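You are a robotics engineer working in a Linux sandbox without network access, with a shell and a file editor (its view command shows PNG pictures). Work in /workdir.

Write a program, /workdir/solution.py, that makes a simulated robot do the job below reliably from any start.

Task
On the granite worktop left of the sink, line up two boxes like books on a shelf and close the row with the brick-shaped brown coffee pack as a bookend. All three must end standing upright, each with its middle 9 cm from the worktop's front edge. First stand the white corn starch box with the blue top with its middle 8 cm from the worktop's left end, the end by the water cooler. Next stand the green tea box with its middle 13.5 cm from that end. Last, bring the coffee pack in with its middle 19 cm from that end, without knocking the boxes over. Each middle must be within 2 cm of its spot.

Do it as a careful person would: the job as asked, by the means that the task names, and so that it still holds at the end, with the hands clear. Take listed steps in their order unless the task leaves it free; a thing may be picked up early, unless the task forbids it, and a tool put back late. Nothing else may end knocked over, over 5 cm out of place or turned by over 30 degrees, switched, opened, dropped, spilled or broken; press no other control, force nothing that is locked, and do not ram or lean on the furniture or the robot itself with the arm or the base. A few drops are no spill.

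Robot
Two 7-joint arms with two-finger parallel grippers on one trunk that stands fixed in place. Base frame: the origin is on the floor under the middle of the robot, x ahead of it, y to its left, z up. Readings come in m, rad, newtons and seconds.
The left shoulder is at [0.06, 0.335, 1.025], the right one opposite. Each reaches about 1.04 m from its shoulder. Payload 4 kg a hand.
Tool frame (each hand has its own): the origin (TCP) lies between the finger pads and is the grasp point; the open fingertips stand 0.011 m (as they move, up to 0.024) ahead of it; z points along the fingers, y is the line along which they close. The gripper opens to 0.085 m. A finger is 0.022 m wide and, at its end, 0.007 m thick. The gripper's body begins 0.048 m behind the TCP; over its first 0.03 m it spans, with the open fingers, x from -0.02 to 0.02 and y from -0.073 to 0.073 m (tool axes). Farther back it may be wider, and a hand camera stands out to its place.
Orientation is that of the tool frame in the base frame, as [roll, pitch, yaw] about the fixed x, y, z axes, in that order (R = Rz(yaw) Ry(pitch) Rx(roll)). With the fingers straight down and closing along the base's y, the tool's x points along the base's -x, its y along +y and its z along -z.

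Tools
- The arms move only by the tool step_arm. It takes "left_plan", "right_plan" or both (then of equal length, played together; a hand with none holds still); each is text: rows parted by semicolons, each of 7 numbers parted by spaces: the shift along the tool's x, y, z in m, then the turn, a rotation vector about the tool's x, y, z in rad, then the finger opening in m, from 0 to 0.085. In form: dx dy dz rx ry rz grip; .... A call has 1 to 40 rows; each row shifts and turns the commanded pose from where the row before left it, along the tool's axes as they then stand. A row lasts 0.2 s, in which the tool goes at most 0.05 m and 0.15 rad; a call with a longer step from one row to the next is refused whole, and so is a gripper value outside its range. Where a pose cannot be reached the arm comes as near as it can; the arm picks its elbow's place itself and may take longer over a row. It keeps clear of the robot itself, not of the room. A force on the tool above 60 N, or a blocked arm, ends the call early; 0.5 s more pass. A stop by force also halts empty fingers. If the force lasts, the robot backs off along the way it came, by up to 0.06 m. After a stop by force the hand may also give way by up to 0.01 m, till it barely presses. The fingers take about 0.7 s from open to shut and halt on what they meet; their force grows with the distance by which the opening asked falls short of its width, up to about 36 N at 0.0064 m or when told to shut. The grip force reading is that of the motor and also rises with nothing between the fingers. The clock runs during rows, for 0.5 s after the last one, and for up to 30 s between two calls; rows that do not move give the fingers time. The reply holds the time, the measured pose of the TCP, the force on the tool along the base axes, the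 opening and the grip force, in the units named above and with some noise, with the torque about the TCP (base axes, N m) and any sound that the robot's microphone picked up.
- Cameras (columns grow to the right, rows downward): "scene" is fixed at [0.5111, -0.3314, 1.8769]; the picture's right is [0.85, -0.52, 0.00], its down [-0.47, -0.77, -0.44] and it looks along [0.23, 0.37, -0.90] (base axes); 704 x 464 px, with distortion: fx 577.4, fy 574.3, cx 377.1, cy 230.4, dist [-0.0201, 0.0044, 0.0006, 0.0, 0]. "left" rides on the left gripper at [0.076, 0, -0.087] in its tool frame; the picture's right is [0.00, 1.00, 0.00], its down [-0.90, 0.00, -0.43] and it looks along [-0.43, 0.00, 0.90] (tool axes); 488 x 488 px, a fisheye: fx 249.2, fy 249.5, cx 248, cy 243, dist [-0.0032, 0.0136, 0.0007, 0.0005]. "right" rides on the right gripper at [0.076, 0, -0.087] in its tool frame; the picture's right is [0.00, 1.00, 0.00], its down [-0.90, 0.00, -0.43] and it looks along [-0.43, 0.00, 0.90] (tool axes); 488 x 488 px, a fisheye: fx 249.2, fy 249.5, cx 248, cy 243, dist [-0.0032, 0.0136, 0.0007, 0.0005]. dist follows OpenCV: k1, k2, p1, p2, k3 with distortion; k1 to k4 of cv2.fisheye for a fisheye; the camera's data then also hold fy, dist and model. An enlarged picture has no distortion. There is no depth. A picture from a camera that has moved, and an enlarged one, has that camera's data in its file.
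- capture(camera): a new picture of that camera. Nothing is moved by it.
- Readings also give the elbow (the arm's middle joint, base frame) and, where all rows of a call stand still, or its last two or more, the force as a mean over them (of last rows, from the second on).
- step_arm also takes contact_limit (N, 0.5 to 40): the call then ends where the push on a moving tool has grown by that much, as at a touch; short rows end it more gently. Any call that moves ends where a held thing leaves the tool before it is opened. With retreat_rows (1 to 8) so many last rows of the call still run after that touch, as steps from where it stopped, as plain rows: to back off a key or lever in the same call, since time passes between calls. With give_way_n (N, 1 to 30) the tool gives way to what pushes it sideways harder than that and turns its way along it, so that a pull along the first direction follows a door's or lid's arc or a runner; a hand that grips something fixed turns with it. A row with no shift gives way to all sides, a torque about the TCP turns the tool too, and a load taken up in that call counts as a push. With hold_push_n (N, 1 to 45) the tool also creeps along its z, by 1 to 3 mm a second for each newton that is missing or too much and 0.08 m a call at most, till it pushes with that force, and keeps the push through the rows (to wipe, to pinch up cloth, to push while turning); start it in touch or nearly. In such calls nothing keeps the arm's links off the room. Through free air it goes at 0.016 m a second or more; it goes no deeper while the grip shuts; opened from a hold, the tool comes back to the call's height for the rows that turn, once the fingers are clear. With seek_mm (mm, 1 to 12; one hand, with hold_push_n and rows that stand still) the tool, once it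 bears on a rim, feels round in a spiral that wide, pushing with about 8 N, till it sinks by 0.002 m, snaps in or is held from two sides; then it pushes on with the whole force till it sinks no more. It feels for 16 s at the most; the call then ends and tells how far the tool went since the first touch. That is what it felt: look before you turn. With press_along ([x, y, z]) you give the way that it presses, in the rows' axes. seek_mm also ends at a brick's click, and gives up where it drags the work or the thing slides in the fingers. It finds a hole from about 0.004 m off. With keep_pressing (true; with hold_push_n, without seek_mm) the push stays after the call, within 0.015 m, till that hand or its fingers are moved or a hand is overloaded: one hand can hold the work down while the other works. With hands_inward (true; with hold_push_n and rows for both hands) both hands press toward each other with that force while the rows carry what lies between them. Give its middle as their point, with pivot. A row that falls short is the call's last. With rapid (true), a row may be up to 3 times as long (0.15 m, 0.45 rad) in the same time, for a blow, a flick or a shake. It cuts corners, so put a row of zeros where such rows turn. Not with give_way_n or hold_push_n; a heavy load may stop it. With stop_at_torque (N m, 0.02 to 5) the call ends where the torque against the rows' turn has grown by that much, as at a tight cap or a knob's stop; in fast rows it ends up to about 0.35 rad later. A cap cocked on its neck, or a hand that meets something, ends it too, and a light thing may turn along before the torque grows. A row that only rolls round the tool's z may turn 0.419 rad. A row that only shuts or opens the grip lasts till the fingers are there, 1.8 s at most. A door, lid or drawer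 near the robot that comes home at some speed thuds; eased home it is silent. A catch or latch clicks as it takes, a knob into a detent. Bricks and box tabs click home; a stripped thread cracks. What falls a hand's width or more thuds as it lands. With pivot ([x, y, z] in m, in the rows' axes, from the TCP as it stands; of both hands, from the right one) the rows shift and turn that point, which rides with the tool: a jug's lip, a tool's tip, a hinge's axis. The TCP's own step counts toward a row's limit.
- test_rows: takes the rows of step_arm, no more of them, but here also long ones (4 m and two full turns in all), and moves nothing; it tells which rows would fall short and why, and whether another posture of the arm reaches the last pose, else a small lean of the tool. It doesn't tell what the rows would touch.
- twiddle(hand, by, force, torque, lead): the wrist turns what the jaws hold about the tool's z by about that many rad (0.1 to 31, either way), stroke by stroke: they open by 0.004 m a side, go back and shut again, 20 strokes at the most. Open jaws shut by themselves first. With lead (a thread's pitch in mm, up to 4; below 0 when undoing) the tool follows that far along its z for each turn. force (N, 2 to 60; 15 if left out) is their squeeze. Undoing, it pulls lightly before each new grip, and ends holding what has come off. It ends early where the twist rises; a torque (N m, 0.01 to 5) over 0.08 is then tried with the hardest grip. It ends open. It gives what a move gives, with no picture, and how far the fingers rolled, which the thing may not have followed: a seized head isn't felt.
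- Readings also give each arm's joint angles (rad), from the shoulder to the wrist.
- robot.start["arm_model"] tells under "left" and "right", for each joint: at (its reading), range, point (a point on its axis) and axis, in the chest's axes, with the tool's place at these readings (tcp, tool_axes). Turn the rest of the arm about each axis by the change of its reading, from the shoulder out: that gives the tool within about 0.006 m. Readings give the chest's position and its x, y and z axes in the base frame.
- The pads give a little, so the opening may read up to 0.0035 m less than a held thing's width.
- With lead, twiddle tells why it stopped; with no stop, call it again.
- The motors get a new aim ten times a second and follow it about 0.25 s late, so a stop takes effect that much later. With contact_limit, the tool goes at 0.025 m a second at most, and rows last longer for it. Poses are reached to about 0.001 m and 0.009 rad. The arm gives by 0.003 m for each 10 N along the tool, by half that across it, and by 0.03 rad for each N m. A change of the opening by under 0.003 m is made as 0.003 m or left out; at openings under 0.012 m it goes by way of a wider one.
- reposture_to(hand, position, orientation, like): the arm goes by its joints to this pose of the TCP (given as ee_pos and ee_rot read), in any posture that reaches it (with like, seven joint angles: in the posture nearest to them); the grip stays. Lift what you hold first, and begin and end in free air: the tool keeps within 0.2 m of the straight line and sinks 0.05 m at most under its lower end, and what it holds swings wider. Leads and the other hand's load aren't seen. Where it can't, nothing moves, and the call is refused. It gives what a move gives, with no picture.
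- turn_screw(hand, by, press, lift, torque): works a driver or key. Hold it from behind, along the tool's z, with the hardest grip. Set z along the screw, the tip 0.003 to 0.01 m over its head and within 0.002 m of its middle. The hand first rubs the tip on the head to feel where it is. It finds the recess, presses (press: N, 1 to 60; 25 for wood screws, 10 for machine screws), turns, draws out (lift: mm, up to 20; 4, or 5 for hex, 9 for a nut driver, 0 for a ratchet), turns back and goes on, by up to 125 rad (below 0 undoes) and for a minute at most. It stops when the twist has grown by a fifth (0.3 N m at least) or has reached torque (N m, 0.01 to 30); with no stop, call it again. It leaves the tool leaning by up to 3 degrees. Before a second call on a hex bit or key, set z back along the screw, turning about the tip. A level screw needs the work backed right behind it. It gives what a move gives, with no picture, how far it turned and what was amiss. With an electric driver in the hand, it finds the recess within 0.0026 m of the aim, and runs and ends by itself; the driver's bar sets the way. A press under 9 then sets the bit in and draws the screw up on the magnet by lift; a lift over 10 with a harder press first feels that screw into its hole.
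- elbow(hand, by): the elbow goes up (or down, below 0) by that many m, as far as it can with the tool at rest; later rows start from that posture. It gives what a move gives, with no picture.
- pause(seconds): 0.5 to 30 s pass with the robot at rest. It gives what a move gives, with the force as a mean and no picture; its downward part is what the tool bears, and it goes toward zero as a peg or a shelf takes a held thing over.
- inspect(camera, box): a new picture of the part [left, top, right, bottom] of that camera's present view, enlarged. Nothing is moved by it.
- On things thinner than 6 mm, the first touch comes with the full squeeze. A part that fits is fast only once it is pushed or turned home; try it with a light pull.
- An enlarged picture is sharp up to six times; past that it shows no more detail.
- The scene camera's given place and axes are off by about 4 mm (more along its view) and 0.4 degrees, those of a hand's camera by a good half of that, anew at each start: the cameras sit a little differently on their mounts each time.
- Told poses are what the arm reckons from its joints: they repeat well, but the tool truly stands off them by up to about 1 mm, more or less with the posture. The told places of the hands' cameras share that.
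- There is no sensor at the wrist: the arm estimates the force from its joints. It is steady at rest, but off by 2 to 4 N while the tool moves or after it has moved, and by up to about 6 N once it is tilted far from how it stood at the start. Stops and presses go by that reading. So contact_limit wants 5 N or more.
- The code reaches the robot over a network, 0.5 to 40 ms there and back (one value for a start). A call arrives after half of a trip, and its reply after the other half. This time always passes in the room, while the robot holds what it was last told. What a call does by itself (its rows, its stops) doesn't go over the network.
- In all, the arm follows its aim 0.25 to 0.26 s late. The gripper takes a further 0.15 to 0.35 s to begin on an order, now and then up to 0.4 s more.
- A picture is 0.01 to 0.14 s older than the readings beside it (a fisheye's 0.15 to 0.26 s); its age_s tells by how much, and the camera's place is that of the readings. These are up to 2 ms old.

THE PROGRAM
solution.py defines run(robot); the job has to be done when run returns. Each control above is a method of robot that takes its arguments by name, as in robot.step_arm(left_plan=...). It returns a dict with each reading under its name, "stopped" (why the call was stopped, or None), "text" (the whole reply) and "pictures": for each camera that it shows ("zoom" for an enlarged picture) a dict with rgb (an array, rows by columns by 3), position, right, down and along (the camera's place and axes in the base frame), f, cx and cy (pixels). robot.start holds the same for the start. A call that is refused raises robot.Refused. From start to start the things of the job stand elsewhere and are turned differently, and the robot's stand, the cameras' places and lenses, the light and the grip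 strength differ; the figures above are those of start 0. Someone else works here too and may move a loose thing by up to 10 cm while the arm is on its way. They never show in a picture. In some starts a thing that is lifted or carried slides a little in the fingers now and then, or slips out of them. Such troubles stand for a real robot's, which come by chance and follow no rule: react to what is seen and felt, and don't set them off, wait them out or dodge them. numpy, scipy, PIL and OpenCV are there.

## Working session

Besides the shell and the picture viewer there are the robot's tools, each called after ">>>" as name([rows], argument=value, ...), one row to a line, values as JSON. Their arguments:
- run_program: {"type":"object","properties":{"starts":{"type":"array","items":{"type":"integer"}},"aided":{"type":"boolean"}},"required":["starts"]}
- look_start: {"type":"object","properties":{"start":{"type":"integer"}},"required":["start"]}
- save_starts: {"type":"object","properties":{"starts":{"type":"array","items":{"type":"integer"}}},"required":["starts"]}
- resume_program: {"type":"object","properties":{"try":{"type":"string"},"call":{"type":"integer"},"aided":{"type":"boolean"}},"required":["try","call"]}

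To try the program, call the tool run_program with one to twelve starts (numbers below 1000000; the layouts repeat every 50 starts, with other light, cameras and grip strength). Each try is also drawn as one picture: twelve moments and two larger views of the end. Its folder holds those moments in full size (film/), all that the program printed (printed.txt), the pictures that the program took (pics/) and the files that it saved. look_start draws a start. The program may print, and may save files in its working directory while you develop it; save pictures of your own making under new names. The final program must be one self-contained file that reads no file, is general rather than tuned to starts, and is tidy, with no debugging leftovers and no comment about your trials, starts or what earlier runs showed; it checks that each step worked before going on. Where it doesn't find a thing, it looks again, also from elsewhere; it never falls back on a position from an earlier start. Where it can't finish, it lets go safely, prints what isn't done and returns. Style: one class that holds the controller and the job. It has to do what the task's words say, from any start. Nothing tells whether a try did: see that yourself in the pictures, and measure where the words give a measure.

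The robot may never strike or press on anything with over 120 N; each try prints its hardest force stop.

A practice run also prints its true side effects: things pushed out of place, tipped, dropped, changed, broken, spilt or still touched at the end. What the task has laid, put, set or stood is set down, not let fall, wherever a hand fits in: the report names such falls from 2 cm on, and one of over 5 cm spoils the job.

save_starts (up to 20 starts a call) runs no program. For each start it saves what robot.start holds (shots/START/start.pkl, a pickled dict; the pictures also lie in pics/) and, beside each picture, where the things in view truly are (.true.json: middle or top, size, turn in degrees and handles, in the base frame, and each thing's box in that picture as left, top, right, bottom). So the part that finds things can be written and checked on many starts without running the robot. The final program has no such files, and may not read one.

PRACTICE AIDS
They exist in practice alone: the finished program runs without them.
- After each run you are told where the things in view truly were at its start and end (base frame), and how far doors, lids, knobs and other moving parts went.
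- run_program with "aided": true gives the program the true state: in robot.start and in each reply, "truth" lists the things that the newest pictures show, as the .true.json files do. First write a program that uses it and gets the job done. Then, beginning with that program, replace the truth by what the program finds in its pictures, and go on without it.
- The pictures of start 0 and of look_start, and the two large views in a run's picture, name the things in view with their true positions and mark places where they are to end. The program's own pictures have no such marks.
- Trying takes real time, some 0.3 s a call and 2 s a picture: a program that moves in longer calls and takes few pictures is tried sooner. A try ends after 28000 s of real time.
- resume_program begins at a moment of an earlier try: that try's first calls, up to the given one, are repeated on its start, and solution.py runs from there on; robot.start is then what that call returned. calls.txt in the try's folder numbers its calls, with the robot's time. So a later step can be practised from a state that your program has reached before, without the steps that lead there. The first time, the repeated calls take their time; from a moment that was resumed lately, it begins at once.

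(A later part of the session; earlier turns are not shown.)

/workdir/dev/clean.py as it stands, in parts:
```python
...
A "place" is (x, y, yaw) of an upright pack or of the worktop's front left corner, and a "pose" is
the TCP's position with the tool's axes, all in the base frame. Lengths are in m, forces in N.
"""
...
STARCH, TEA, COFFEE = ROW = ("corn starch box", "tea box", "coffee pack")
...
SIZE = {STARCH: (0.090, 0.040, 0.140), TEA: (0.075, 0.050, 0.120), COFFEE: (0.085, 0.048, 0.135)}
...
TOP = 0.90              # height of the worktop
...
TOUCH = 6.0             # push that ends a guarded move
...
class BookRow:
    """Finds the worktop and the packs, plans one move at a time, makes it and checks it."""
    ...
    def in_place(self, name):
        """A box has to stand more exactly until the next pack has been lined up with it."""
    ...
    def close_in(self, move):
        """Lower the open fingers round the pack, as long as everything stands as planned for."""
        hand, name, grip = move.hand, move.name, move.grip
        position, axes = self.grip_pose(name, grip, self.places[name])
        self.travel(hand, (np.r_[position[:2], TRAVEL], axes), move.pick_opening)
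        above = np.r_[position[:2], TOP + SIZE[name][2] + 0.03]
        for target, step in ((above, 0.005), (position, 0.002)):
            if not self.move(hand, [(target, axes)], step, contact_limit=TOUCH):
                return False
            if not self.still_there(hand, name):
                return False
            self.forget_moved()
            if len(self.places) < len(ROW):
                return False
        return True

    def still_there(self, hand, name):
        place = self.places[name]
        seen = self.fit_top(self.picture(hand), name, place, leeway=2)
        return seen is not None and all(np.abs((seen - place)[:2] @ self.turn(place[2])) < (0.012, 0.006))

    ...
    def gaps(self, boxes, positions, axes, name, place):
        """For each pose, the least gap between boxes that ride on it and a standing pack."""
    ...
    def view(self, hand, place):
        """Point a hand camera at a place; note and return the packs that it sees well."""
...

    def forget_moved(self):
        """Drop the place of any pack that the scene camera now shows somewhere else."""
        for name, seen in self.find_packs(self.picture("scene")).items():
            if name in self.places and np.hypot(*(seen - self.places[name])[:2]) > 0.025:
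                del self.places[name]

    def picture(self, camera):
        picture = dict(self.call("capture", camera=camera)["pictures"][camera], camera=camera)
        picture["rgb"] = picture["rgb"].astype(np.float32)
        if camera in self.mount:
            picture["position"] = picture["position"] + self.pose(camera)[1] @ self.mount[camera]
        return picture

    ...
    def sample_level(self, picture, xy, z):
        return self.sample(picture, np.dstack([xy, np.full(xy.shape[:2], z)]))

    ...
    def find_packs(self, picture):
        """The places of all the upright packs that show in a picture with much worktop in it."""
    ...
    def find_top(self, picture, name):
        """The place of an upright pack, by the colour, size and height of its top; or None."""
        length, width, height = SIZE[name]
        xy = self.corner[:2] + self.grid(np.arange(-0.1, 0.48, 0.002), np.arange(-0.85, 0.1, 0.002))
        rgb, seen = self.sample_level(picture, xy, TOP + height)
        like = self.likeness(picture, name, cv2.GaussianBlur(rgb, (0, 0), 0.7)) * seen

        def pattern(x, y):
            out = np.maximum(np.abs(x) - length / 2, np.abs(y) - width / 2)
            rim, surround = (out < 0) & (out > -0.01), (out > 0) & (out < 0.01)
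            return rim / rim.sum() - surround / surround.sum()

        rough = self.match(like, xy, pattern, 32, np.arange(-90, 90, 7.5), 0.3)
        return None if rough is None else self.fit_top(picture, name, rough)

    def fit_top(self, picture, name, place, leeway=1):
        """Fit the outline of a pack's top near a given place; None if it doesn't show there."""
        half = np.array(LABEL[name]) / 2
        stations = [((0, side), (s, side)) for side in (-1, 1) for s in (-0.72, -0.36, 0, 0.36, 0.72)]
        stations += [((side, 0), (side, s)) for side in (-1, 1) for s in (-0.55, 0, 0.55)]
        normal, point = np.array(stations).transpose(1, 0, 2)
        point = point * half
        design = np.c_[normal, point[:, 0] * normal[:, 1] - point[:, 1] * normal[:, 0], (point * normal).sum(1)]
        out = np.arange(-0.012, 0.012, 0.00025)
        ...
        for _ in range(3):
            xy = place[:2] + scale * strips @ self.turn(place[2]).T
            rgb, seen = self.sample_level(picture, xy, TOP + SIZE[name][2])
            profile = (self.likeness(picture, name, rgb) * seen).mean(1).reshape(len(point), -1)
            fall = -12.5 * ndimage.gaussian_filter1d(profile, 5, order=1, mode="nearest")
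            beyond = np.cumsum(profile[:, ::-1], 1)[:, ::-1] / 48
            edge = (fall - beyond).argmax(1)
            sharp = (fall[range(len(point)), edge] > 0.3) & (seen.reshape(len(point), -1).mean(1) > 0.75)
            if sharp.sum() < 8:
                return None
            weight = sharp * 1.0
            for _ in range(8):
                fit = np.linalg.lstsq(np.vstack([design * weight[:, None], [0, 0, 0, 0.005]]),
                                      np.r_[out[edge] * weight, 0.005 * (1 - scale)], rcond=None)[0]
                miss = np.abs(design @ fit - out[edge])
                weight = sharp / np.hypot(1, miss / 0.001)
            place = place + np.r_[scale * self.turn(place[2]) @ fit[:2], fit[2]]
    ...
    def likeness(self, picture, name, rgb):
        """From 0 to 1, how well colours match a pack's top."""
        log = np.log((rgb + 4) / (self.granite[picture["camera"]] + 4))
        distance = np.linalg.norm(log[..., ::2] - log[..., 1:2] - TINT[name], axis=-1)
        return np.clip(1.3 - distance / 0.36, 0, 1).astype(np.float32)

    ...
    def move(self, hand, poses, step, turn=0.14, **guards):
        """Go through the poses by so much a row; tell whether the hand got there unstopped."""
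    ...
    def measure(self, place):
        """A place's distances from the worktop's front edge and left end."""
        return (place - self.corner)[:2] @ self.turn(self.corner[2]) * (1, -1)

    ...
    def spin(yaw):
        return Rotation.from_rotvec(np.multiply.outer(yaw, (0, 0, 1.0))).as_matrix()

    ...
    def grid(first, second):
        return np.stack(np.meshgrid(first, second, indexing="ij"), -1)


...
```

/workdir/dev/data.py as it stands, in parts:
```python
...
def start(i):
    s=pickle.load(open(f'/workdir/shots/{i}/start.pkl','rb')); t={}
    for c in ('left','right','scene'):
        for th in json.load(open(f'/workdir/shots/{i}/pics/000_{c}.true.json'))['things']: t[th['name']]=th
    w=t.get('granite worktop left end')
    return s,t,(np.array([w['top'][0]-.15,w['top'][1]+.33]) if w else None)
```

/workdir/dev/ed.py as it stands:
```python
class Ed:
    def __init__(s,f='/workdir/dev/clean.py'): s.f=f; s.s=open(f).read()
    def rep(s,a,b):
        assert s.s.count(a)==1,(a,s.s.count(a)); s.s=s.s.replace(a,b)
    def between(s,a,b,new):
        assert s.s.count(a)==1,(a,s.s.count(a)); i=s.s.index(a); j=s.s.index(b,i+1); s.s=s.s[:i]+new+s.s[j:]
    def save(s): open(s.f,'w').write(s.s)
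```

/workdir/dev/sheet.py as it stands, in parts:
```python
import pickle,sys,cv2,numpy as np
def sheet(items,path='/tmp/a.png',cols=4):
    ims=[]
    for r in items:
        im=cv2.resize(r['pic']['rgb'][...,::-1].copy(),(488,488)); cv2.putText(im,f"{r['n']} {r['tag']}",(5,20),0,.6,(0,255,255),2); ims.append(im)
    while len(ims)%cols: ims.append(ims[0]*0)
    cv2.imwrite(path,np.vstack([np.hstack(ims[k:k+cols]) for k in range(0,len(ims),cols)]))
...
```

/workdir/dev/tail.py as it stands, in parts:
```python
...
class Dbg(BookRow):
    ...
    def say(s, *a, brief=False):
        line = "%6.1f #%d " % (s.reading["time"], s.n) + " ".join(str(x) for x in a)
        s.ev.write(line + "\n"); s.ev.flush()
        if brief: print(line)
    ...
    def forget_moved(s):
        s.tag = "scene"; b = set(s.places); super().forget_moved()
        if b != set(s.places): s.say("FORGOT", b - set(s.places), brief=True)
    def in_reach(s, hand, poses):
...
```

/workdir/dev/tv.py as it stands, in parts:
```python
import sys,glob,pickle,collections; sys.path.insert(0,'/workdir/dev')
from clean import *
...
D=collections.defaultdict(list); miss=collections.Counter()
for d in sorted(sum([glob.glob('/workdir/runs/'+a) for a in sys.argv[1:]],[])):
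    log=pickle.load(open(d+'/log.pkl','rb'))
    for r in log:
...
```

```bash
cd /workdir && cat > dev/t4.py <<'E'
import sys,glob,pickle,inspect,textwrap; sys.path.insert(0,'/workdir/dev')
from clean import *
import clean
src=textwrap.dedent(inspect.getsource(BookRow.fit_top)).replace("        if sharp.sum() < 8:","        self.dbg=(out[edge],sharp,scale)\n        if sharp.sum() < 8:")
exec(src,clean.__dict__); BookRow.fit_top=clean.fit_top
class R: start={}
b=BookRow(R); np.set_printoptions(suppress=True,linewidth=200)
ims=[]
for d in sorted(sum([glob.glob('/workdir/runs/'+a) for a in sys.argv[1:]],[])):
    log=pickle.load(open(d+'/log.pkl','rb'))
    for r in [r for r in log if r['cam']=='scene' and r['corner'] is not None and 'scene' in r['granite']][::4]:
        pic=dict(r['pic'],camera='scene'); pic['rgb']=pic['rgb'].astype(np.float32)
        b.corner=r['corner']; b.granite=r['granite']; t=r['truth'][COFFEE]; tp=np.r_[t['centre'][:2],0]
        f=b.fit_top(pic,COFFEE,tp); o,sh,sc=b.dbg
        print(d[-10:],r['n'],f is not None,'%.3f'%sc,(o*1e3).round(0).astype(int),sh.astype(int))
        xy=tp[:2]+b.grid(np.arange(.08,-.08,-.001),np.arange(.08,-.08,-.001)); rgb,_=b.sample_level(pic,xy,TOP+.135)
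        im=rgb[...,::-1].astype(np.uint8).copy(); cv2.putText(im,str(f is not None),(2,12),0,.45,(0,255,255),1); ims.append(im)
ims=ims[:32]; cv2.imwrite('/tmp/a.png',np.vstack([np.hstack(ims[k:k+8]) for k in range(0,32,8)]))
E
python dev/t4.py '010*' | head -32
```

```text
10_start11 14 False 1.048 [ 1  3  3  2  1  1  2  3  4  5 -1  0  0  0  0  0] [1 1 1 1 1 1 1 1 1 1 1 1 1 1 1 1]
10_start11 51 True 1.052 [ 1  3  3  2  1  0  2  3  3  4 -1  0  0  0  0  0] [1 1 1 1 1 1 1 1 1 1 1 1 1 1 1 1]
10_start11 96 True 1.050 [ 1  3  3  2  2  1  2  3  3  4 -1  0  0  0  0  0] [1 1 1 1 1 1 1 1 1 1 1 1 1 1 1 1]
10_start11 142 False 1.057 [ 3  4  4  4  5  0  1  1  1  0  0 -1  0  0  0  0] [1 1 1 1 1 1 1 1 1 1 1 1 1 1 1 1]
10_start12 12 False 1.026 [ 0  0  1  1  0  3 12 12 12  9 -1  0  0  1  0  0] [1 1 1 1 1 1 0 0 0 0 1 1 1 1 1 1]
10_start12 51 False 1.027 [ 0  0  1  1  0  3 11 11 12  8 -1  0  1  1  0  0] [1 1 1 1 1 1 0 0 0 0 1 1 1 1 1 1]
10_start12 92 False 1.020 [11  6  0  0  0  4  7 12  4  3 -1  0  0  0  0  0] [0 1 1 1 1 1 0 0 1 1 1 1 1 1 1 1]
10_start13 14 True 1.050 [ 2  2  2  1  1  2  1  2  2  2  0  0  0 -1  0  0] [1 1 1 1 1 1 1 1 1 1 1 1 1 1 1 1]
10_start13 50 True 1.052 [ 2  2  2  1  1  1  1  2  2  2 -1  0  0 -1  0  0] [1 1 1 1 1 1 1 1 1 1 1 1 1 1 1 1]
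10_start13 96 True 1.050 [ 2  2  2  1  1  2  2  2  2  2 -1  0  0 -1  0  0] [1 1 1 1 1 1 1 1 1 1 1 1 1 1 1 1]
10_start14 20 True 1.069 [2 2 2 2 2 2 2 2 3 2 0 0 0 0 0 0] [1 1 1 1 1 1 1 1 1 1 1 1 1 1 1 1]
10_start14 60 True 1.070 [2 2 2 2 2 2 2 2 3 2 0 0 0 0 0 0] [1 1 1 1 1 1 1 1 1 1 1 1 1 1 1 1]
10_start14 99 False 1.046 [ 6 11 11 12  6  0  0  1  1  0  0  0 -1  0  0  0] [1 0 1 0 1 1 1 1 1 1 1 1 1 1 1 1]
10_start16 12 False 1.005 [ 3  0  0  0  0 11 12 12 12 11  0  0  0  0  0  0] [1 1 1 1 1 0 0 0 0 0 1 1 1 1 1 1]
10_start16 51 False 1.007 [ 3  0  0  0  0 11 12 12 12 12  0  0  0  0  0  0] [1 1 1 1 1 0 0 0 0 0 1 1 1 1 1 1]
10_start16 92 False 1.003 [ 4  3 -3 -1  0 11  7  9 12 12  1  0 -1 -1  0  2] [0 1 1 1 1 1 1 0 0 0 1 1 1 1 1 1]
10_start17 14 True 1.020 [ 0  5  5  5  5  0  1  1 12  0  0  0  0  0  0  0] [1 1 1 1 1 1 1 1 0 1 1 1 1 1 1 1]
10_start17 47 True 1.027 [ 0  3  3  2  1  0  1  3 12  1 -1  0  0  0  0 -1] [1 1 1 1 1 1 1 1 0 1 1 1 1 1 1 1]
10_start17 90 False 1.037 [ 8  6  1  2  2  6  6  4  3  2  0 -1 -2 -2 -1  0] [1 1 1 1 1 1 1 1 1 1 1 1 1 1 1 1]
10_start18 12 False 1.021 [ 0  0  0  0  0  5  6  6 12 12  0  0  0  0  0  0] [1 1 1 1 1 1 1 1 0 0 1 1 1 1 1 1]
10_start18 49 False 1.023 [1 0 0 0 0 5 6 6 5 5 0 0 0 0 0 0] [1 1 1 1 1 1 1 1 1 1 1 1 1 1 1 1]
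10_start18 91 False 1.015 [3 3 0 0 0 7 6 7 6 5 0 0 0 0 0 0] [1 1 1 1 1 1 1 0 1 1 1 1 1 1 1 1]
10_start19 20 True 1.054 [ 2  2  2  2  2  2  2  2  2  2  0  0 -1  0  0  0] [1 1 1 1 1 1 1 1 1 1 1 1 1 1 1 1]
10_start19 60 True 1.053 [ 2  2  2  2  2  2  2  2  2  2  0  0 -1  0  0  0] [1 1 1 1 1 1 1 1 1 1 1 1 1 1 1 1]
10_start19 97 True 1.055 [ 1  1  1  1  1  1  2  3  3  2  0  0  0 -2  0 -1] [1 1 1 1 1 1 1 1 1 1 1 1 1 1 1 1]
10_start20 14 False 1.057 [10  2  1  4  1  4  3  4  4  3  0  0  0  0  0  0] [1 1 1 1 1 1 1 1 1 1 1 1 1 1 1 1]
10_start20 47 False 1.059 [11  2  1  4  1  3  3  4  4  4  0  0  0  0  0  0] [1 1 1 1 1 1 1 1 1 1 1 1 1 1 1 1]
10_start20 91 True 1.060 [ 3  3  2  2  2  2  1  3  3  3 -1  0  0  0 -1  0] [1 1 1 1 1 1 1 1 1 1 1 1 1 1 1 1]
10_start21 14 True 1.041 [4 4 4 1 1 0 1 1 1 1 0 0 0 0 0 0] [1 1 1 1 1 1 1 1 1 1 1 1 1 1 1 1]
10_start21 46 True 1.045 [4 4 4 1 1 0 1 1 1 1 0 0 0 0 0 0] [1 1 1 1 1 1 1 1 1 1 1 1 1 1 1 1]
10_start21 87 False 1.034 [ 5 11  4  2  2  0  0  1  0  1 -1  0  0  0  0  0] [1 0 1 1 1 1 1 1 1 1 1 1 1 1 1 1]
10_start29 19 True 1.047 [ 1  1  1  1  1  1  2  2  2  2  0  0 -1 -1  0  0] [1 1 1 1 1 1 1 1 1 1 1 1 1 1 1 1]
```

View /tmp/a.png

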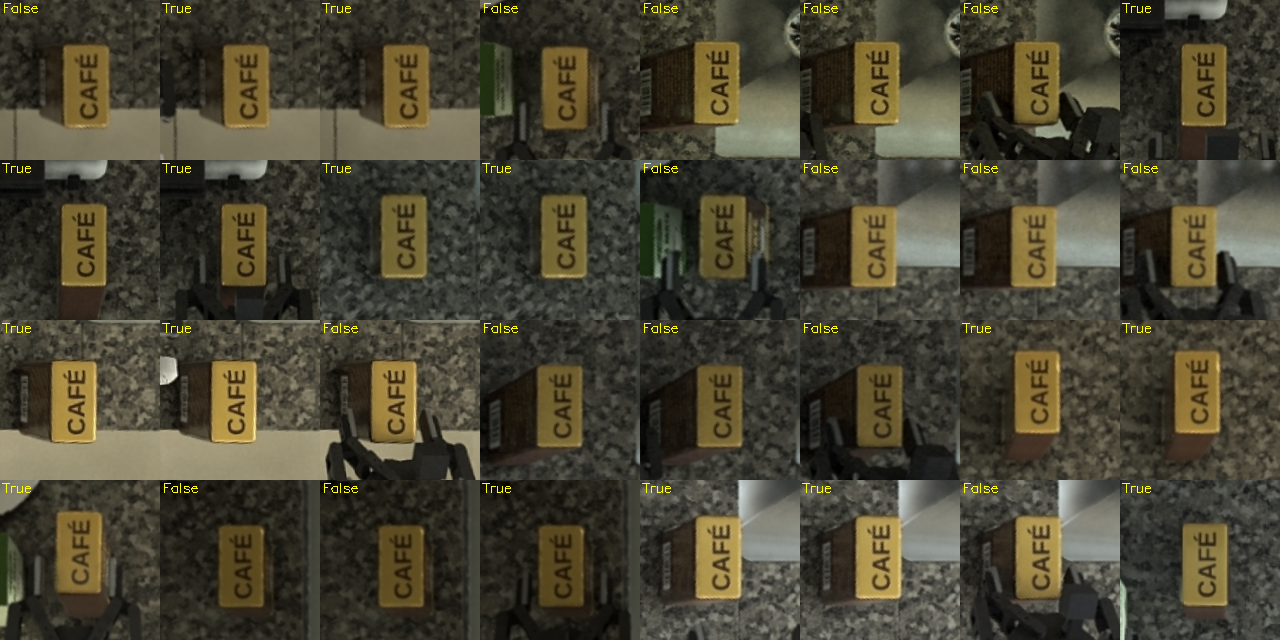

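```bash
cd /workdir/dev && python - <<'E'
from ed import Ed
e=Ed()
e.rep('''            profile = (self.likeness(picture, name, rgb) * seen).mean(1).reshape(len(point), -1)
''','''            like = self.likeness(picture, name, rgb) * seen
            if like.max() < 0.5:
                return None
            shade = rgb[..., 1] / (1 + np.percentile(rgb[like >= 0.5, 1], 60))    # a side face is darker
            profile = (like * np.clip(4 * shade - 1.6, 0, 1)).mean(1).reshape(len(point), -1)
''')
e.save()
E
python tv.py '010*' '009*'; grep -c OK fz_n.txt fz_d.txt; grep -c FAIL fz_n.txt fz_d.txt
```

```text
('coffee pack', 'near') 86 miss 0 [-0.6 -0.4  0.1] [1.2 0.9 0.3] [3.9 2.8 1. ]
('coffee pack', 'scen') 232 miss 23 [-3.1 -0.2 -0.2] [5.3 4.6 0.7] [11.7 10.   2.3]
('coffee pack', 'view0') 74 miss 0 [-0.  -0.3 -0.2] [0.8 1.  0.4] [1.7 3.2 1. ]
('coffee pack', 'viewS') 48 miss 6 [-0.4  1.  -0. ] [1.  1.4 0.3] [1.9 4.9 1. ]
('corn starch box', 'near') 44 miss 0 [0.7 0.1 0.1] [1.  0.8 0.2] [3.4 2.4 0.5]
('corn starch box', 'scen') 255 miss 0 [-2.1 -0.4 -0. ] [4.8 4.2 0.4] [9.5 9.6 1. ]
('corn starch box', 'view0') 38 miss 0 [0.9 0.5 0.2] [0.8 0.8 0.3] [2.4 1.7 1. ]
('corn starch box', 'viewS') 145 miss 0 [1.  0.  0.4] [0.9 1.1 0.4] [2.9 3.7 1.6]
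('tea box', 'near') 90 miss 0 [ 0.9 -0.   0.2] [1.6 0.9 0.4] [6.4 2.4 1.4]
('tea box', 'scen') 252 miss 3 [-2.3 -0.3 -0.1] [4.9 4.1 0.5] [10.3  9.8  3.9]
('tea box', 'view0') 109 miss 0 [1.1 0.3 0.1] [0.9 1.1 0.3] [3.1 2.6 0.9]
('tea box', 'viewS') 71 miss 1 [ 0.9 -0.1 -0.3] [0.9 1.  0.6] [2.9 2.9 2.4]
fz_n.txt:60
fz_d.txt:51
fz_n.txt:0
fz_d.txt:0
```

```bash
cd /workdir && cat > dev/t5.py <<'E'
import sys,glob,pickle,collections; sys.path.insert(0,'/workdir/dev')
from clean import *
class R: start={}
b=BookRow(R); ims=[]
for d in sorted(sum([glob.glob('/workdir/runs/'+a) for a in sys.argv[1:]],[])):
    log=pickle.load(open(d+'/log.pkl','rb'))
    for r in log:
        if r['corner'] is None or r['tag']=='held' or r['cam'] not in r['granite']: continue
        h=r['cam']; pic=dict(r['pic'],camera=h); pic['rgb']=pic['rgb'].astype(np.float32)
        if h!='scene': p,A=r['pose'][h]; pic['position']=pic['position']+A@r['mount'][h]
        b.corner=r['corner']; b.granite=r['granite']; kind='scen' if h=='scene' else r['tag'][:4]
        for n in ROW:
            t=r['truth'].get(n)
            if not t or kind=='near': continue
            tp=np.r_[t['centre'][:2],np.radians(t['yaw'])]
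            if kind=='view' and np.hypot(*(tp-pic['position'])[:2])>.26: continue
            if b.fit_top(pic,n,tp+[.002,-.002,.02]) is None:
                xy=tp[:2]+b.grid(np.arange(.08,-.08,-.001),np.arange(.08,-.08,-.001)); rgb,_=b.sample_level(pic,xy,TOP+SIZE[n][2])
                im=rgb[...,::-1].astype(np.uint8).copy(); cv2.putText(im,f"{d[-2:]} {r['n']} {kind}",(2,12),0,.45,(0,255,255),1); ims.append(im)
while len(ims)%8: ims.append(ims[0]*0)
cv2.imwrite('/tmp/a.png',np.vstack([np.hstack(ims[k:k+8]) for k in range(0,len(ims),8)]))
E
python dev/t5.py '010*' '009*'
```

```text
(no output)
```

View /tmp/a.png

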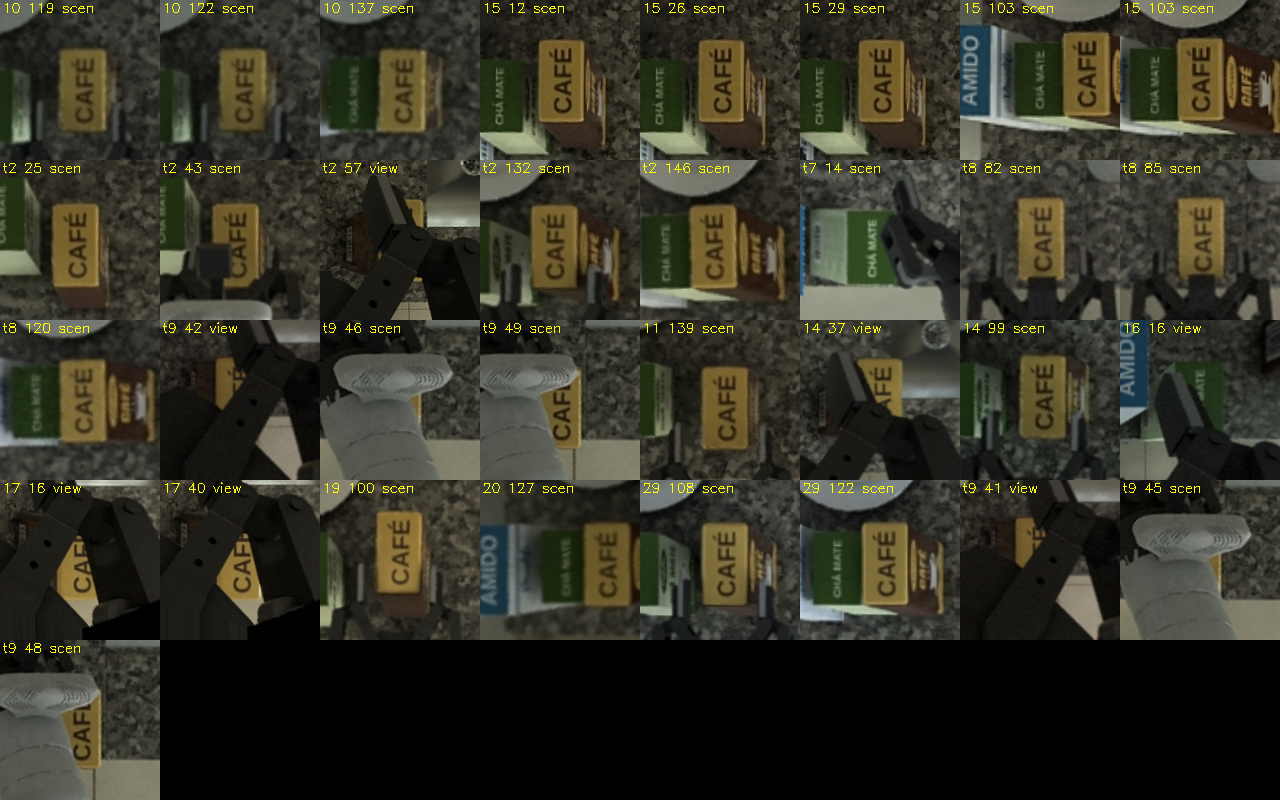

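```bash
cd /workdir/dev && python - <<'E'
from ed import Ed
e=Ed()
e.rep('''        return None if rough is None else self.fit_top(picture, name, rough)
''','''        leeway = 2 if picture["camera"] == "scene" else 1
        return None if rough is None else self.fit_top(picture, name, rough, leeway)
''')
e.rep('def fit_top(self, picture, name, place, leeway=1):','def fit_top(self, picture, name, place, leeway):')
e.between('''        for target, step in ((above, 0.005), (position, 0.002)):''','    def still_there','''        for target, step in ((above, 0.005), (position, 0.002)):
            if self.forget_moved() or not self.move(hand, [(target, axes)], step, contact_limit=TOUCH):
                return False
            if not self.still_there(hand, name):
                return False
        return not self.forget_moved()

''')
e.between('    def forget_moved(self):','    def picture(','''    def forget_moved(self):
        """Drop the places of the packs that the scene camera now shows elsewhere, and name them."""
        moved = [name for name, seen in self.find_packs(self.picture("scene")).items()
                 if name in self.places and np.hypot(*(seen - self.places[name])[:2]) > 0.025]
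        for name in moved:
            del self.places[name]
        return moved

''')
e.save()
e=Ed('/workdir/dev/tail.py')
e.rep('''super().forget_moved()
        if b != set(s.places): s.say("FORGOT", b - set(s.places), brief=True)''','''r = super().forget_moved()
        if r: s.say("FORGOT", r, brief=True)
        return r''')
e.save()
E
sed -i 's/tp+\[.002,-.002,.02\],2 if kind==.near. else 1/tp+[.002,-.002,.02],1 if kind=="view" else 2/' tv.py; python tv.py '010*' '009*' | grep scen
cat > fake.py <<'E'


class Fake(Dbg):
    """Emulates a moved pack: the belief is shifted after a view."""
    def __init__(s, robot):
        super().__init__(robot); s.rng = np.random.default_rng(int(1e4 * abs(robot.start["left_ee_pos"][0] + robot.start["right_ee_pos"][1])) + 1); s.left = 3; s.last = None
    def view_pack(s, hand, name):
        super().view_pack(hand, name)
        if s.viewed and s.left and not s.in_place(name) and s.rng.random() < 0.4:
            for _ in range(50):
                a = s.rng.uniform(0, 6.28); d = s.rng.uniform(0.012, 0.1) * np.r_[np.cos(a), np.sin(a), 0]; p = s.places[name] + d; u, v = s.measure(p)
                l, w, h = SIZE[name]; body = np.array([[[-l / 2, -w / 2, 0], [l / 2, w / 2, h]]])
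                if 0.03 < u < 0.23 and 0.2 < v < 0.6 and all(s.gaps(body, np.array([[p[0], p[1], TOP]]), s.spin(p[2:]), o, q)[0] > 0.015 for o, q in s.places.items() if o != name):
                    s.places[name] = p; s.left -= 1; s.say("FAKE", name, np.round(d, 3), brief=True); break


def run(robot):
    d = Fake(robot)
    try:
        d.run()
    except Exception:
        traceback.print_exc()
    print(" ".join(d.brief), "t=%.0f" % d.reading["time"])
    pickle.dump(d.log, open("log.pkl", "wb"))
E
cat clean.py tail.py fake.py > ../solution.py
```

```text
('coffee pack', 'scen') 250 miss 5 [-3.1 -0.2 -0.2] [5.3 4.5 0.7] [11.7 10.   2.3]
('corn starch box', 'scen') 255 miss 0 [-2.1 -0.4 -0. ] [4.8 4.2 0.4] [9.5 9.6 1. ]
('tea box', 'scen') 254 miss 1 [-2.2 -0.3 -0.1] [4.9 4.1 0.5] [10.3  9.8  3.9]
```

>>> run_program(starts=[22,23,24,26,27,28,0,1,3,5], aided=true)

```text
start 22: the program ran to its end; ended at 272 s after 179 calls; force stops 0; side effects: none; picture: runs/011_start22/film.png
truly, at the start (base frame, m): corn starch box middle [0.708, -0.043, 0.97], turned 0.0 degrees; granite worktop left end top [0.83, -0.12, 0.9], turned -90.0 degrees; mate tea box middle [0.714, -0.131, 0.96], turned 0.0 degrees; coffee pack middle [0.738, -0.242, 0.967], turned 0.0 degrees
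truly, at the end (base frame, m): corn starch box middle [0.765, 0.133, 0.97], turned -1.0 degrees; granite worktop left end top [0.83, -0.12, 0.9], turned -90.0 degrees; mate tea box middle [0.766, 0.077, 0.96], turned 0.0 degrees; coffee pack middle [0.768, 0.024, 0.967], turned 0.0 degrees
truly, parts that move: sandwich toaster switch turns from -10 (shut) to 10 (open) degrees: -10 at the start, -10 to -10 on the way, -10 at the end; sink cabinet top drawer slides from 0 (shut) to 360 (open) mm: 0 at the start, 0 to 0 on the way, 0 at the end; sandwich toaster lid turns from 0 (shut) to 96 (open) degrees: -0 at the start, -0 to -0 on the way, -0 at the end; sink cabinet second drawer slides from 0 (shut) to 360 (open) mm: 0 at the start, 0 to 0 on the way, 0 at the end
  31.4 #16 FAKE corn starch box [0.085 0.011 0.   ]
  37.4 #20 NEAR corn starch box False
  89.3 #47 FAKE tea box [0.055 0.06  0.   ]
  93.3 #49 FORGOT ['tea box']
 224.5 #117 FAKE coffee pack [-0.036 -0.086  0.   ]
 228.9 #119 FORGOT ['coffee pack']
All three stand on their spots.
corL corL7 teaR teaR8 teaR8 cofR9 cofR cofL9 t=272

start 23: the program ran to its end; ended at 310 s after 185 calls; force stops 0; side effects: none; picture: runs/011_start23/film.png
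truly, at the start (base frame, m): corn starch box middle [0.738, -0.028, 0.97], turned 0.0 degrees; granite worktop left end top [0.83, -0.07, 0.9], turned -90.0 degrees; mate tea box middle [0.815, -0.135, 0.96], turned 0.0 degrees; coffee pack middle [0.802, -0.284, 0.967], turned 0.0 degrees
truly, at the end (base frame, m): corn starch box middle [0.767, 0.183, 0.97], turned 0.0 degrees; granite worktop left end top [0.83, -0.07, 0.9], turned -90.0 degrees; mate tea box middle [0.767, 0.127, 0.96], turned 0.0 degrees; coffee pack middle [0.769, 0.073, 0.967], turned 0.0 degrees
truly, parts that move: sandwich toaster switch turns from -10 (shut) to 10 (open) degrees: -10 at the start, -10 to -10 on the way, -10 at the end; sandwich toaster lid turns from 0 (shut) to 96 (open) degrees: -0 at the start, -0 to -0 on the way, -0 at the end; sink cabinet second drawer slides from 0 (shut) to 360 (open) mm: 0 at the start, 0 to 0 on the way, 0 at the end
  86.7 #39 FAKE tea box [0.033 0.071 0.   ]
  94.5 #41 FORGOT ['tea box']
 154.0 #68 FAKE tea box [-0.034 -0.077  0.   ]
 157.7 #70 FORGOT ['tea box']
 210.6 #98 FAKE coffee pack [0.051 0.008 0.   ]
 219.1 #102 NEAR coffee pack False
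All three stand on their spots.
corL10 teaR teaR10 teaL teaL9 cofR cofR12 cofL12 t=310

start 24: the program ran to its end; ended at 302 s after 192 calls; force stops 0; side effects: none; picture: runs/011_start24/film.png
truly, at the start (base frame, m): corn starch box middle [0.9, -0.031, 0.97], turned 0.0 degrees; granite worktop left end top [0.83, -0.12, 0.9], turned -90.0 degrees; mate tea box middle [0.773, -0.198, 0.96], turned 0.0 degrees; coffee pack middle [0.839, -0.27, 0.967], turned 0.0 degrees
truly, at the end (base frame, m): corn starch box middle [0.766, 0.133, 0.97], turned 0.0 degrees; granite worktop left end top [0.83, -0.12, 0.9], turned -90.0 degrees; mate tea box middle [0.766, 0.079, 0.96], turned -1.0 degrees; coffee pack middle [0.767, 0.025, 0.967], turned 0.0 degrees
truly, parts that move: sandwich toaster switch turns from -10 (shut) to 10 (open) degrees: -10 at the start, -10 to -10 on the way, -10 at the end; sandwich toaster lid turns from 0 (shut) to 96 (open) degrees: -0 at the start, -0 to -0 on the way, -0 at the end; sink cabinet second drawer slides from 0 (shut) to 360 (open) mm: 0 at the start, 0 to 0 on the way, 0 at the end
  41.3 #24 FAKE corn starch box [-0.027  0.031  0.   ]
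  43.5 #26 FORGOT ['corn starch box']
  48.2 #31 FAKE corn starch box [-0.009  0.028  0.   ]
  53.9 #35 NEAR corn starch box False
  57.8 #38 FAKE corn starch box [-0.015 -0.003  0.   ]
All three stand on their spots.
corL corL corL9 corL13 teaR10 teaL8 cofR19 cofR19 t=302

start 26: the program ran to its end; ended at 281 s after 176 calls; force stops 0; side effects: none; picture: runs/011_start26/film.png
truly, at the start (base frame, m): corn starch box middle [0.71, 0.084, 0.97], turned 0.0 degrees; granite worktop left end top [0.78, -0.02, 0.9], turned -90.0 degrees; mate tea box middle [0.654, -0.08, 0.96], turned 0.0 degrees; coffee pack middle [0.775, -0.188, 0.967], turned 0.0 degrees
truly, at the end (base frame, m): corn starch box middle [0.715, 0.233, 0.97], turned 0.0 degrees; granite worktop left end top [0.78, -0.02, 0.9], turned -90.0 degrees; mate tea box middle [0.715, 0.175, 0.96], turned 1.0 degrees; coffee pack middle [0.718, 0.121, 0.967], turned 0.0 degrees; white saucer middle [0.88, 0.2, 0.91], turned -90.0 degrees
truly, parts that move: sandwich toaster switch turns from -10 (shut) to 10 (open) degrees: -10 at the start, -10 to -10 on the way, -10 at the end; sandwich toaster lid turns from 0 (shut) to 96 (open) degrees: -0 at the start, -0 to -0 on the way, -0 at the end; sink cabinet top drawer slides from 0 (shut) to 360 (open) mm: 0 at the start, 0 to 0 on the way, 0 at the end; sink cabinet second drawer slides from 0 (shut) to 360 (open) mm: 0 at the start, 0 to 0 on the way, 0 at the end
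 116.0 #55 FAKE tea box [-0.008 -0.062  0.   ]
 119.4 #57 FORGOT ['tea box']
 125.2 #62 FAKE tea box [-0.039  0.008  0.   ]
 128.8 #64 FORGOT ['tea box']
 181.1 #90 FAKE coffee pack [0.019 0.093 0.   ]
 190.3 #94 NEAR coffee pack False
All three stand on their spots.
corL8 teaL10 teaL teaL teaL8 cofR cofR16 cofL17 t=281

start 27: the program ran to its end; ended at 291 s after 176 calls; force stops 0; side effects: none; picture: runs/011_start27/film.png
truly, at the start (base frame, m): corn starch box middle [0.728, 0.029, 0.97], turned 0.0 degrees; granite worktop left end top [0.83, -0.07, 0.9], turned -90.0 degrees; mate tea box middle [0.833, -0.094, 0.96], turned 0.0 degrees; coffee pack middle [0.793, -0.193, 0.967], turned 0.0 degrees
truly, at the end (base frame, m): corn starch box middle [0.764, 0.186, 0.97], turned 1.0 degrees; granite worktop left end top [0.83, -0.07, 0.9], turned -90.0 degrees; mate tea box middle [0.765, 0.128, 0.96], turned 1.0 degrees; coffee pack middle [0.768, 0.074, 0.967], turned 1.0 degrees
truly, parts that move: sandwich toaster switch turns from -10 (shut) to 10 (open) degrees: -10 at the start, -10 to -10 on the way, -10 at the end; sandwich toaster lid turns from 0 (shut) to 96 (open) degrees: -0 at the start, -0 to -0 on the way, -0 at the end; sink cabinet top drawer slides from 0 (shut) to 360 (open) mm: 0 at the start, 0 to 0 on the way, 0 at the end; sink cabinet second drawer slides from 0 (shut) to 360 (open) mm: 0 at the start, 0 to 0 on the way, 0 at the end
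 115.4 #55 FAKE tea box [ 0.067 -0.039  0.   ]
 180.8 #85 FAKE coffee pack [-0.003 -0.052  0.   ]
 189.2 #89 NEAR coffee pack False
 195.0 #94 FAKE coffee pack [ 0.05  -0.039  0.   ]
 199.6 #96 FORGOT ['coffee pack']
All three stand on their spots.
corL9 teaR7 teaL9 cofR cofR cofR11 cofL11 t=291

start 28: the program ran to its end; ended at 321 s after 190 calls; force stops 0; side effects: none; picture: runs/011_start28/film.png
truly, at the start (base frame, m): corn starch box middle [0.823, 0.037, 0.97], turned 0.0 degrees; granite worktop left end top [0.83, -0.02, 0.9], turned -90.0 degrees; mate tea box middle [0.731, -0.056, 0.96], turned 0.0 degrees; coffee pack middle [0.868, -0.212, 0.967], turned 0.0 degrees
truly, at the end (base frame, m): corn starch box middle [0.766, 0.233, 0.97], turned 0.0 degrees; granite worktop left end top [0.83, -0.02, 0.9], turned -90.0 degrees; mate tea box middle [0.768, 0.177, 0.96], turned 0.0 degrees; coffee pack middle [0.769, 0.123, 0.967], turned 0.0 degrees
truly, parts that move: sandwich toaster switch turns from -10 (shut) to 10 (open) degrees: -10 at the start, -10 to -10 on the way, -10 at the end; sandwich toaster lid turns from 0 (shut) to 96 (open) degrees: -0 at the start, -0 to -0 on the way, -0 at the end; sink cabinet top drawer slides from 0 (shut) to 360 (open) mm: 0 at the start, 0 to 0 on the way, 0 at the end; sink cabinet second drawer slides from 0 (shut) to 360 (open) mm: 0 at the start, 0 to 0 on the way, 0 at the end
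  34.8 #19 FAKE corn starch box [-0.002  0.054  0.   ]
  37.0 #21 FORGOT ['corn starch box']
  41.7 #26 FAKE corn starch box [-0.032  0.004  0.   ]
  43.6 #28 FORGOT ['corn starch box']
  47.9 #33 FAKE corn starch box [ 0.061 -0.073  0.   ]
 111.4 #60 OUT OF REACH left 8 hort: row 1 (row 1: joint 7 at its end (1 is at the shoulder); short by 0.071 
All three stand on their spots.
corL corL corL7 teaL teaL9 teaL10 cofR11 cofL10 t=321

start 0: the program ran to its end; ended at 308 s after 169 calls; force stops 0; side effects: none; picture: runs/011_start0/film.png
truly, at the start (base frame, m): corn starch box middle [0.818, 0.001, 0.97], turned 0.0 degrees; granite worktop left end top [0.83, -0.02, 0.9], turned -90.0 degrees; mate tea box middle [0.806, -0.094, 0.96], turned 0.0 degrees; coffee pack middle [0.724, -0.283, 0.967], turned 0.0 degrees
truly, at the end (base frame, m): corn starch box middle [0.766, 0.232, 0.97], turned 0.0 degrees; granite worktop left end top [0.83, -0.02, 0.9], turned -90.0 degrees; mate tea box middle [0.765, 0.178, 0.96], turned 0.0 degrees; coffee pack middle [0.769, 0.124, 0.967], turned 0.0 degrees
truly, parts that move: sandwich toaster switch turns from -10 (shut) to 10 (open) degrees: -10 at the start, -10 to -10 on the way, -10 at the end; sandwich toaster lid turns from 0 (shut) to 96 (open) degrees: -0 at the start, -0 to -0 on the way, -0 at the end; sink cabinet second drawer slides from 0 (shut) to 360 (open) mm: 0 at the start, 0 to 0 on the way, 0 at the end
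  91.6 #40 FAKE tea box [-0.026  0.011  0.   ]
 100.2 #42 FORGOT ['tea box']
 254.7 #111 FAKE coffee pack [-0.006 -0.03   0.   ]
All three stand on their spots.
corL7 teaL teaR10 teaL10 cofR20 cofL20 t=308

start 1: the program ran to its end; ended at 294 s after 166 calls; force stops 0; side effects: none; picture: runs/011_start1/film.png
truly, at the start (base frame, m): corn starch box middle [0.787, 0.007, 0.97], turned 0.0 degrees; granite worktop left end top [0.83, -0.07, 0.9], turned -90.0 degrees; mate tea box middle [0.868, -0.099, 0.96], turned 0.0 degrees; coffee pack middle [0.816, -0.233, 0.967], turned 0.0 degrees
truly, at the end (base frame, m): corn starch box middle [0.767, 0.183, 0.97], turned 0.0 degrees; granite worktop left end top [0.83, -0.07, 0.9], turned -90.0 degrees; mate tea box middle [0.765, 0.128, 0.96], turned 0.0 degrees; coffee pack middle [0.769, 0.074, 0.967], turned 0.0 degrees
truly, parts that move: sandwich toaster switch turns from -10 (shut) to 10 (open) degrees: -10 at the start, -10 to -10 on the way, -10 at the end; sandwich toaster lid turns from 0 (shut) to 96 (open) degrees: -0 at the start, -0 to -0 on the way, -0 at the end; sink cabinet second drawer slides from 0 (shut) to 360 (open) mm: 0 at the start, 0 to 0 on the way, 0 at the end
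  31.7 #16 FAKE corn starch box [-0.001  0.016  0.   ]
  37.6 #20 NEAR corn starch box False
  41.4 #23 FAKE corn starch box [-0.037 -0.031  0.   ]
  43.4 #25 FORGOT ['corn starch box']
 141.4 #69 FAKE tea box [0.009 0.012 0.   ]
All three stand on their spots.
corL corL corL9 teaR8 teaL8 cofR23 cofL24 t=294

start 3: the program ran to its end; ended at 288 s after 174 calls; force stops 0; side effects: none; picture: runs/011_start3/film.png
truly, at the start (base frame, m): corn starch box middle [0.771, 0.0, 0.97], turned 0.0 degrees; granite worktop left end top [0.78, -0.07, 0.9], turned -90.0 degrees; mate tea box middle [0.755, -0.118, 0.96], turned 0.0 degrees; coffee pack middle [0.758, -0.285, 0.967], turned 0.0 degrees
truly, at the end (base frame, m): corn starch box middle [0.716, 0.185, 0.97], turned 0.0 degrees; granite worktop left end top [0.78, -0.07, 0.9], turned -90.0 degrees; mate tea box middle [0.717, 0.129, 0.96], turned 1.0 degrees; coffee pack middle [0.719, 0.075, 0.967], turned 1.0 degrees; white saucer middle [0.88, 0.15, 0.91], turned -90.0 degrees
truly, parts that move: sandwich toaster switch turns from -10 (shut) to 10 (open) degrees: -10 at the start, -10 to -10 on the way, -10 at the end; sandwich toaster lid turns from 0 (shut) to 96 (open) degrees: -0 at the start, -0 to -0 on the way, -0 at the end; sink cabinet second drawer slides from 0 (shut) to 360 (open) mm: 0 at the start, 0 to 0 on the way, 0 at the end
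  78.3 #39 FAKE tea box [-0.027  0.056  0.   ]
  88.0 #41 FORGOT ['tea box']
 144.7 #66 FAKE tea box [-0.002 -0.012  0.   ]
 152.6 #70 NEAR tea box False
 157.6 #73 FAKE tea box [-0.051 -0.032  0.   ]
 160.8 #75 FORGOT ['tea box']
All three stand on their spots.
corL10 teaR teaR8 teaL teaL teaL8 cofR22 cofR26 t=288

start 5: the program ran to its end; ended at 281 s after 160 calls; force stops 0; side effects: none; picture: runs/011_start5/film.png
truly, at the start (base frame, m): corn starch box middle [0.799, 0.028, 0.97], turned 0.0 degrees; granite worktop left end top [0.83, -0.02, 0.9], turned -90.0 degrees; mate tea box middle [0.799, -0.072, 0.96], turned 0.0 degrees; coffee pack middle [0.912, -0.179, 0.967], turned 0.0 degrees
truly, at the end (base frame, m): corn starch box middle [0.766, 0.235, 0.97], turned 0.0 degrees; granite worktop left end top [0.83, -0.02, 0.9], turned -90.0 degrees; mate tea box middle [0.765, 0.173, 0.96], turned 0.0 degrees; coffee pack middle [0.764, 0.123, 0.967], turned 0.0 degrees
truly, parts that move: sandwich toaster switch turns from -10 (shut) to 10 (open) degrees: -10 at the start, -10 to -10 on the way, -10 at the end; sandwich toaster lid turns from 0 (shut) to 96 (open) degrees: -0 at the start, -0 to -0 on the way, -0 at the end; sink cabinet second drawer slides from 0 (shut) to 360 (open) mm: 0 at the start, 0 to 0 on the way, 0 at the end
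 133.3 #59 FAKE tea box [-0.022 -0.039  0.   ]
 137.1 #61 FORGOT ['tea box']
All three stand on their spots.
corL9 teaL7 teaL teaL11 cofR17 cofL20 t=281
```

```bash
cd /workdir/dev && python - <<'E'
from ed import Ed
e=Ed()
e.rep('above = np.r_[position[:2], TOP + SIZE[name][2] + 0.03]','above = np.r_[position[:2], TOP + SIZE[name][2] + 0.06]')
e.save()
E
grep -c OK fz_n.txt fz_d.txt; grep -c FAIL fz_n.txt fz_d.txt; for f in fz_n.txt fz_d.txt; do grep -v "^[0-9]* OK .*cmax [0-4]\." $f | cut -c1-170 | head -70; done; awk '/OK/{print $NF}' fz_n.txt fz_d.txt | sort -n | tail -3; awk '/OK/{print $(NF-4)}' fz_n.txt fz_d.txt | sort -n | uniq -c
```

```text
fz_n.txt:110
fz_d.txt:90
fz_n.txt:0
fz_d.txt:0
207 OK [ 0.63  0.21 -0.01] moves 5 cmax 6.0 tmax 65
      {'cor': (0.219, 0.295, 0), 'tea': (0.203, 0.397, 1), 'cof': (0.21, 0.464, 1)}
    corn s left p70 in21 dr20 w0.09 lane0.090 lift0.012 ->0.080 open+24/+16 cost 0.72
      {'cor': (0.092, 0.081, 0), 'tea': (0.203, 0.397, 1), 'cof': (0.21, 0.464, 1)}
    tea bo right p90 in6 dr28 w0.49 lane0.090 lift0.012 ->0.146 open+5/+5 cost 6.05
      {'cor': (0.092, 0.081, 0), 'tea': (0.088, 0.146, -1), 'cof': (0.21, 0.464, 1)}
    coffee right p50 in18 dr20 w0.12 lane0.090 lift0.012 ->0.240 open+24/+16 cost 0.68
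    DISTURB
      {'cor': (0.092, 0.081, 0), 'tea': (0.088, 0.146, -1), 'cof': (0.168, 0.297, -1)}
    coffee right p60 in18 dr20 w0.11 lane0.090 lift0.012 ->0.240 open+24/+16 cost 0.37
      {'cor': (0.092, 0.081, 0), 'tea': (0.088, 0.146, -1), 'cof': (0.091, 0.239, 0)}
    coffee right p90 in12 dr1 w0.85 lane0.090 lift0.005 ->0.190 open+24/+16 cost 2.13
218 OK [ 0.68  0.31 -0.  ] moves 4 cmax 5.0 tmax 44
225 OK [ 0.73  0.26 -0.  ] moves 6 cmax 8.6 tmax 5
      {'cor': (0.245, 0.25, 0), 'tea': (0.169, 0.457, 0), 'cof': (0.112, 0.549, 0)}
    corn s left p90 in24 dr28 w0.11 lane0.090 lift0.012 ->0.080 open+24/+16 cost 0.47
    DISTURB
      {'cor': (0.091, 0.084, 0), 'tea': (0.246, 0.506, 0), 'cof': (0.112, 0.549, 0)}
    coffee right p70 in21 dr20 w0.09 lane0.090 lift0.012 ->0.400 open+24/+16 cost 0.40
      {'cor': (0.091, 0.084, 0), 'tea': (0.246, 0.506, 0), 'cof': (0.089, 0.406, -1)}
    tea bo right p80 in21 dr28 w0.09 lane0.090 lift0.160 ->0.220 open+16/+16 cost 8.58
      {'cor': (0.091, 0.084, 0), 'tea': (0.093, 0.219, -1), 'cof': (0.089, 0.406, -1)}
    tea bo left p90 in3 dr28 w0.55 lane0.090 lift0.012 ->0.149 open+24/+5 cost 1.75
      {'cor': (0.091, 0.084, 0), 'tea': (0.09, 0.149, -1), 'cof': (0.089, 0.406, -1)}
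    coffee right p80 in21 dr28 w0.09 lane0.090 lift0.012 ->0.260 open+24/+16 cost 0.38
      {'cor': (0.091, 0.084, 0), 'tea': (0.09, 0.149, -1), 'cof': (0.09, 0.26, -1)}
    coffee left p90 in15 dr1 w0.80 lane0.090 lift0.005 ->0.190 open+24/+16 cost 2.31
243 OK [0.73 0.26 0.  ] moves 5 cmax 5.2 tmax 6
    DISTURB
      {'cor': (0.183, 0.404, 0), 'tea': (0.088, 0.376, 0), 'cof': (0.113, 0.555, 0)}
    tea bo right p90 in-6 dr28 w0.82 lane0.090 lift0.012 ->0.500 open+24/+16 cost 2.60
      {'cor': (0.183, 0.404, 0), 'tea': (0.091, 0.501, 0), 'cof': (0.113, 0.555, 0)}
    corn s right p90 in24 dr28 w0.11 lane0.090 lift0.012 ->0.080 open+16/+16 cost 1.27
      {'cor': (0.093, 0.082, 0), 'tea': (0.091, 0.501, 0), 'cof': (0.113, 0.555, 0)}
    tea bo right p90 in-6 dr28 w0.82 lane0.090 lift0.012 ->0.147 open+24/+5 cost 5.16
      {'cor': (0.093, 0.082, 0), 'tea': (0.088, 0.146, 0), 'cof': (0.113, 0.555, 0)}
    coffee right p70 in21 dr20 w0.09 lane0.090 lift0.012 ->0.240 open+24/+10 cost 0.53
      {'cor': (0.093, 0.082, 0), 'tea': (0.088, 0.146, 0), 'cof': (0.091, 0.24, 0)}
    coffee left p90 in12 dr1 w0.85 lane0.090 lift0.005 ->0.190 open+24/+16 cost 2.23
269 OK [ 0.73  0.21 -0.  ] moves 4 cmax 5.5 tmax 55
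    DISTURB
      {'cor': (0.139, 0.37, 0), 'tea': (0.051, 0.451, 0), 'cof': (0.072, 0.515, -1)}
    corn s right p60 in21 dr14 w0.13 lane0.090 lift0.012 ->0.080 open+11/+16 cost 2.13
      {'cor': (0.088, 0.078, 1), 'tea': (0.051, 0.451, 0), 'cof': (0.072, 0.515, -1)}
    tea bo right p90 in-6 dr28 w0.82 lane0.040 lift0.012 ->0.143 open+24/+5 cost 5.45
      {'cor': (0.088, 0.078, 1), 'tea': (0.087, 0.143, 0), 'cof': (0.072, 0.515, -1)}
    coffee right p70 in21 dr20 w0.09 lane0.090 lift0.012 ->0.240 open+24/+16 cost 0.41
      {'cor': (0.088, 0.078, 1), 'tea': (0.087, 0.143, 0), 'cof': (0.091, 0.239, 0)}
    coffee right p90 in12 dr1 w0.85 lane0.090 lift0.005 ->0.190 open+24/+16 cost 2.09
44
55
65
     12 4
    145 5
     39 6
      4 7
```

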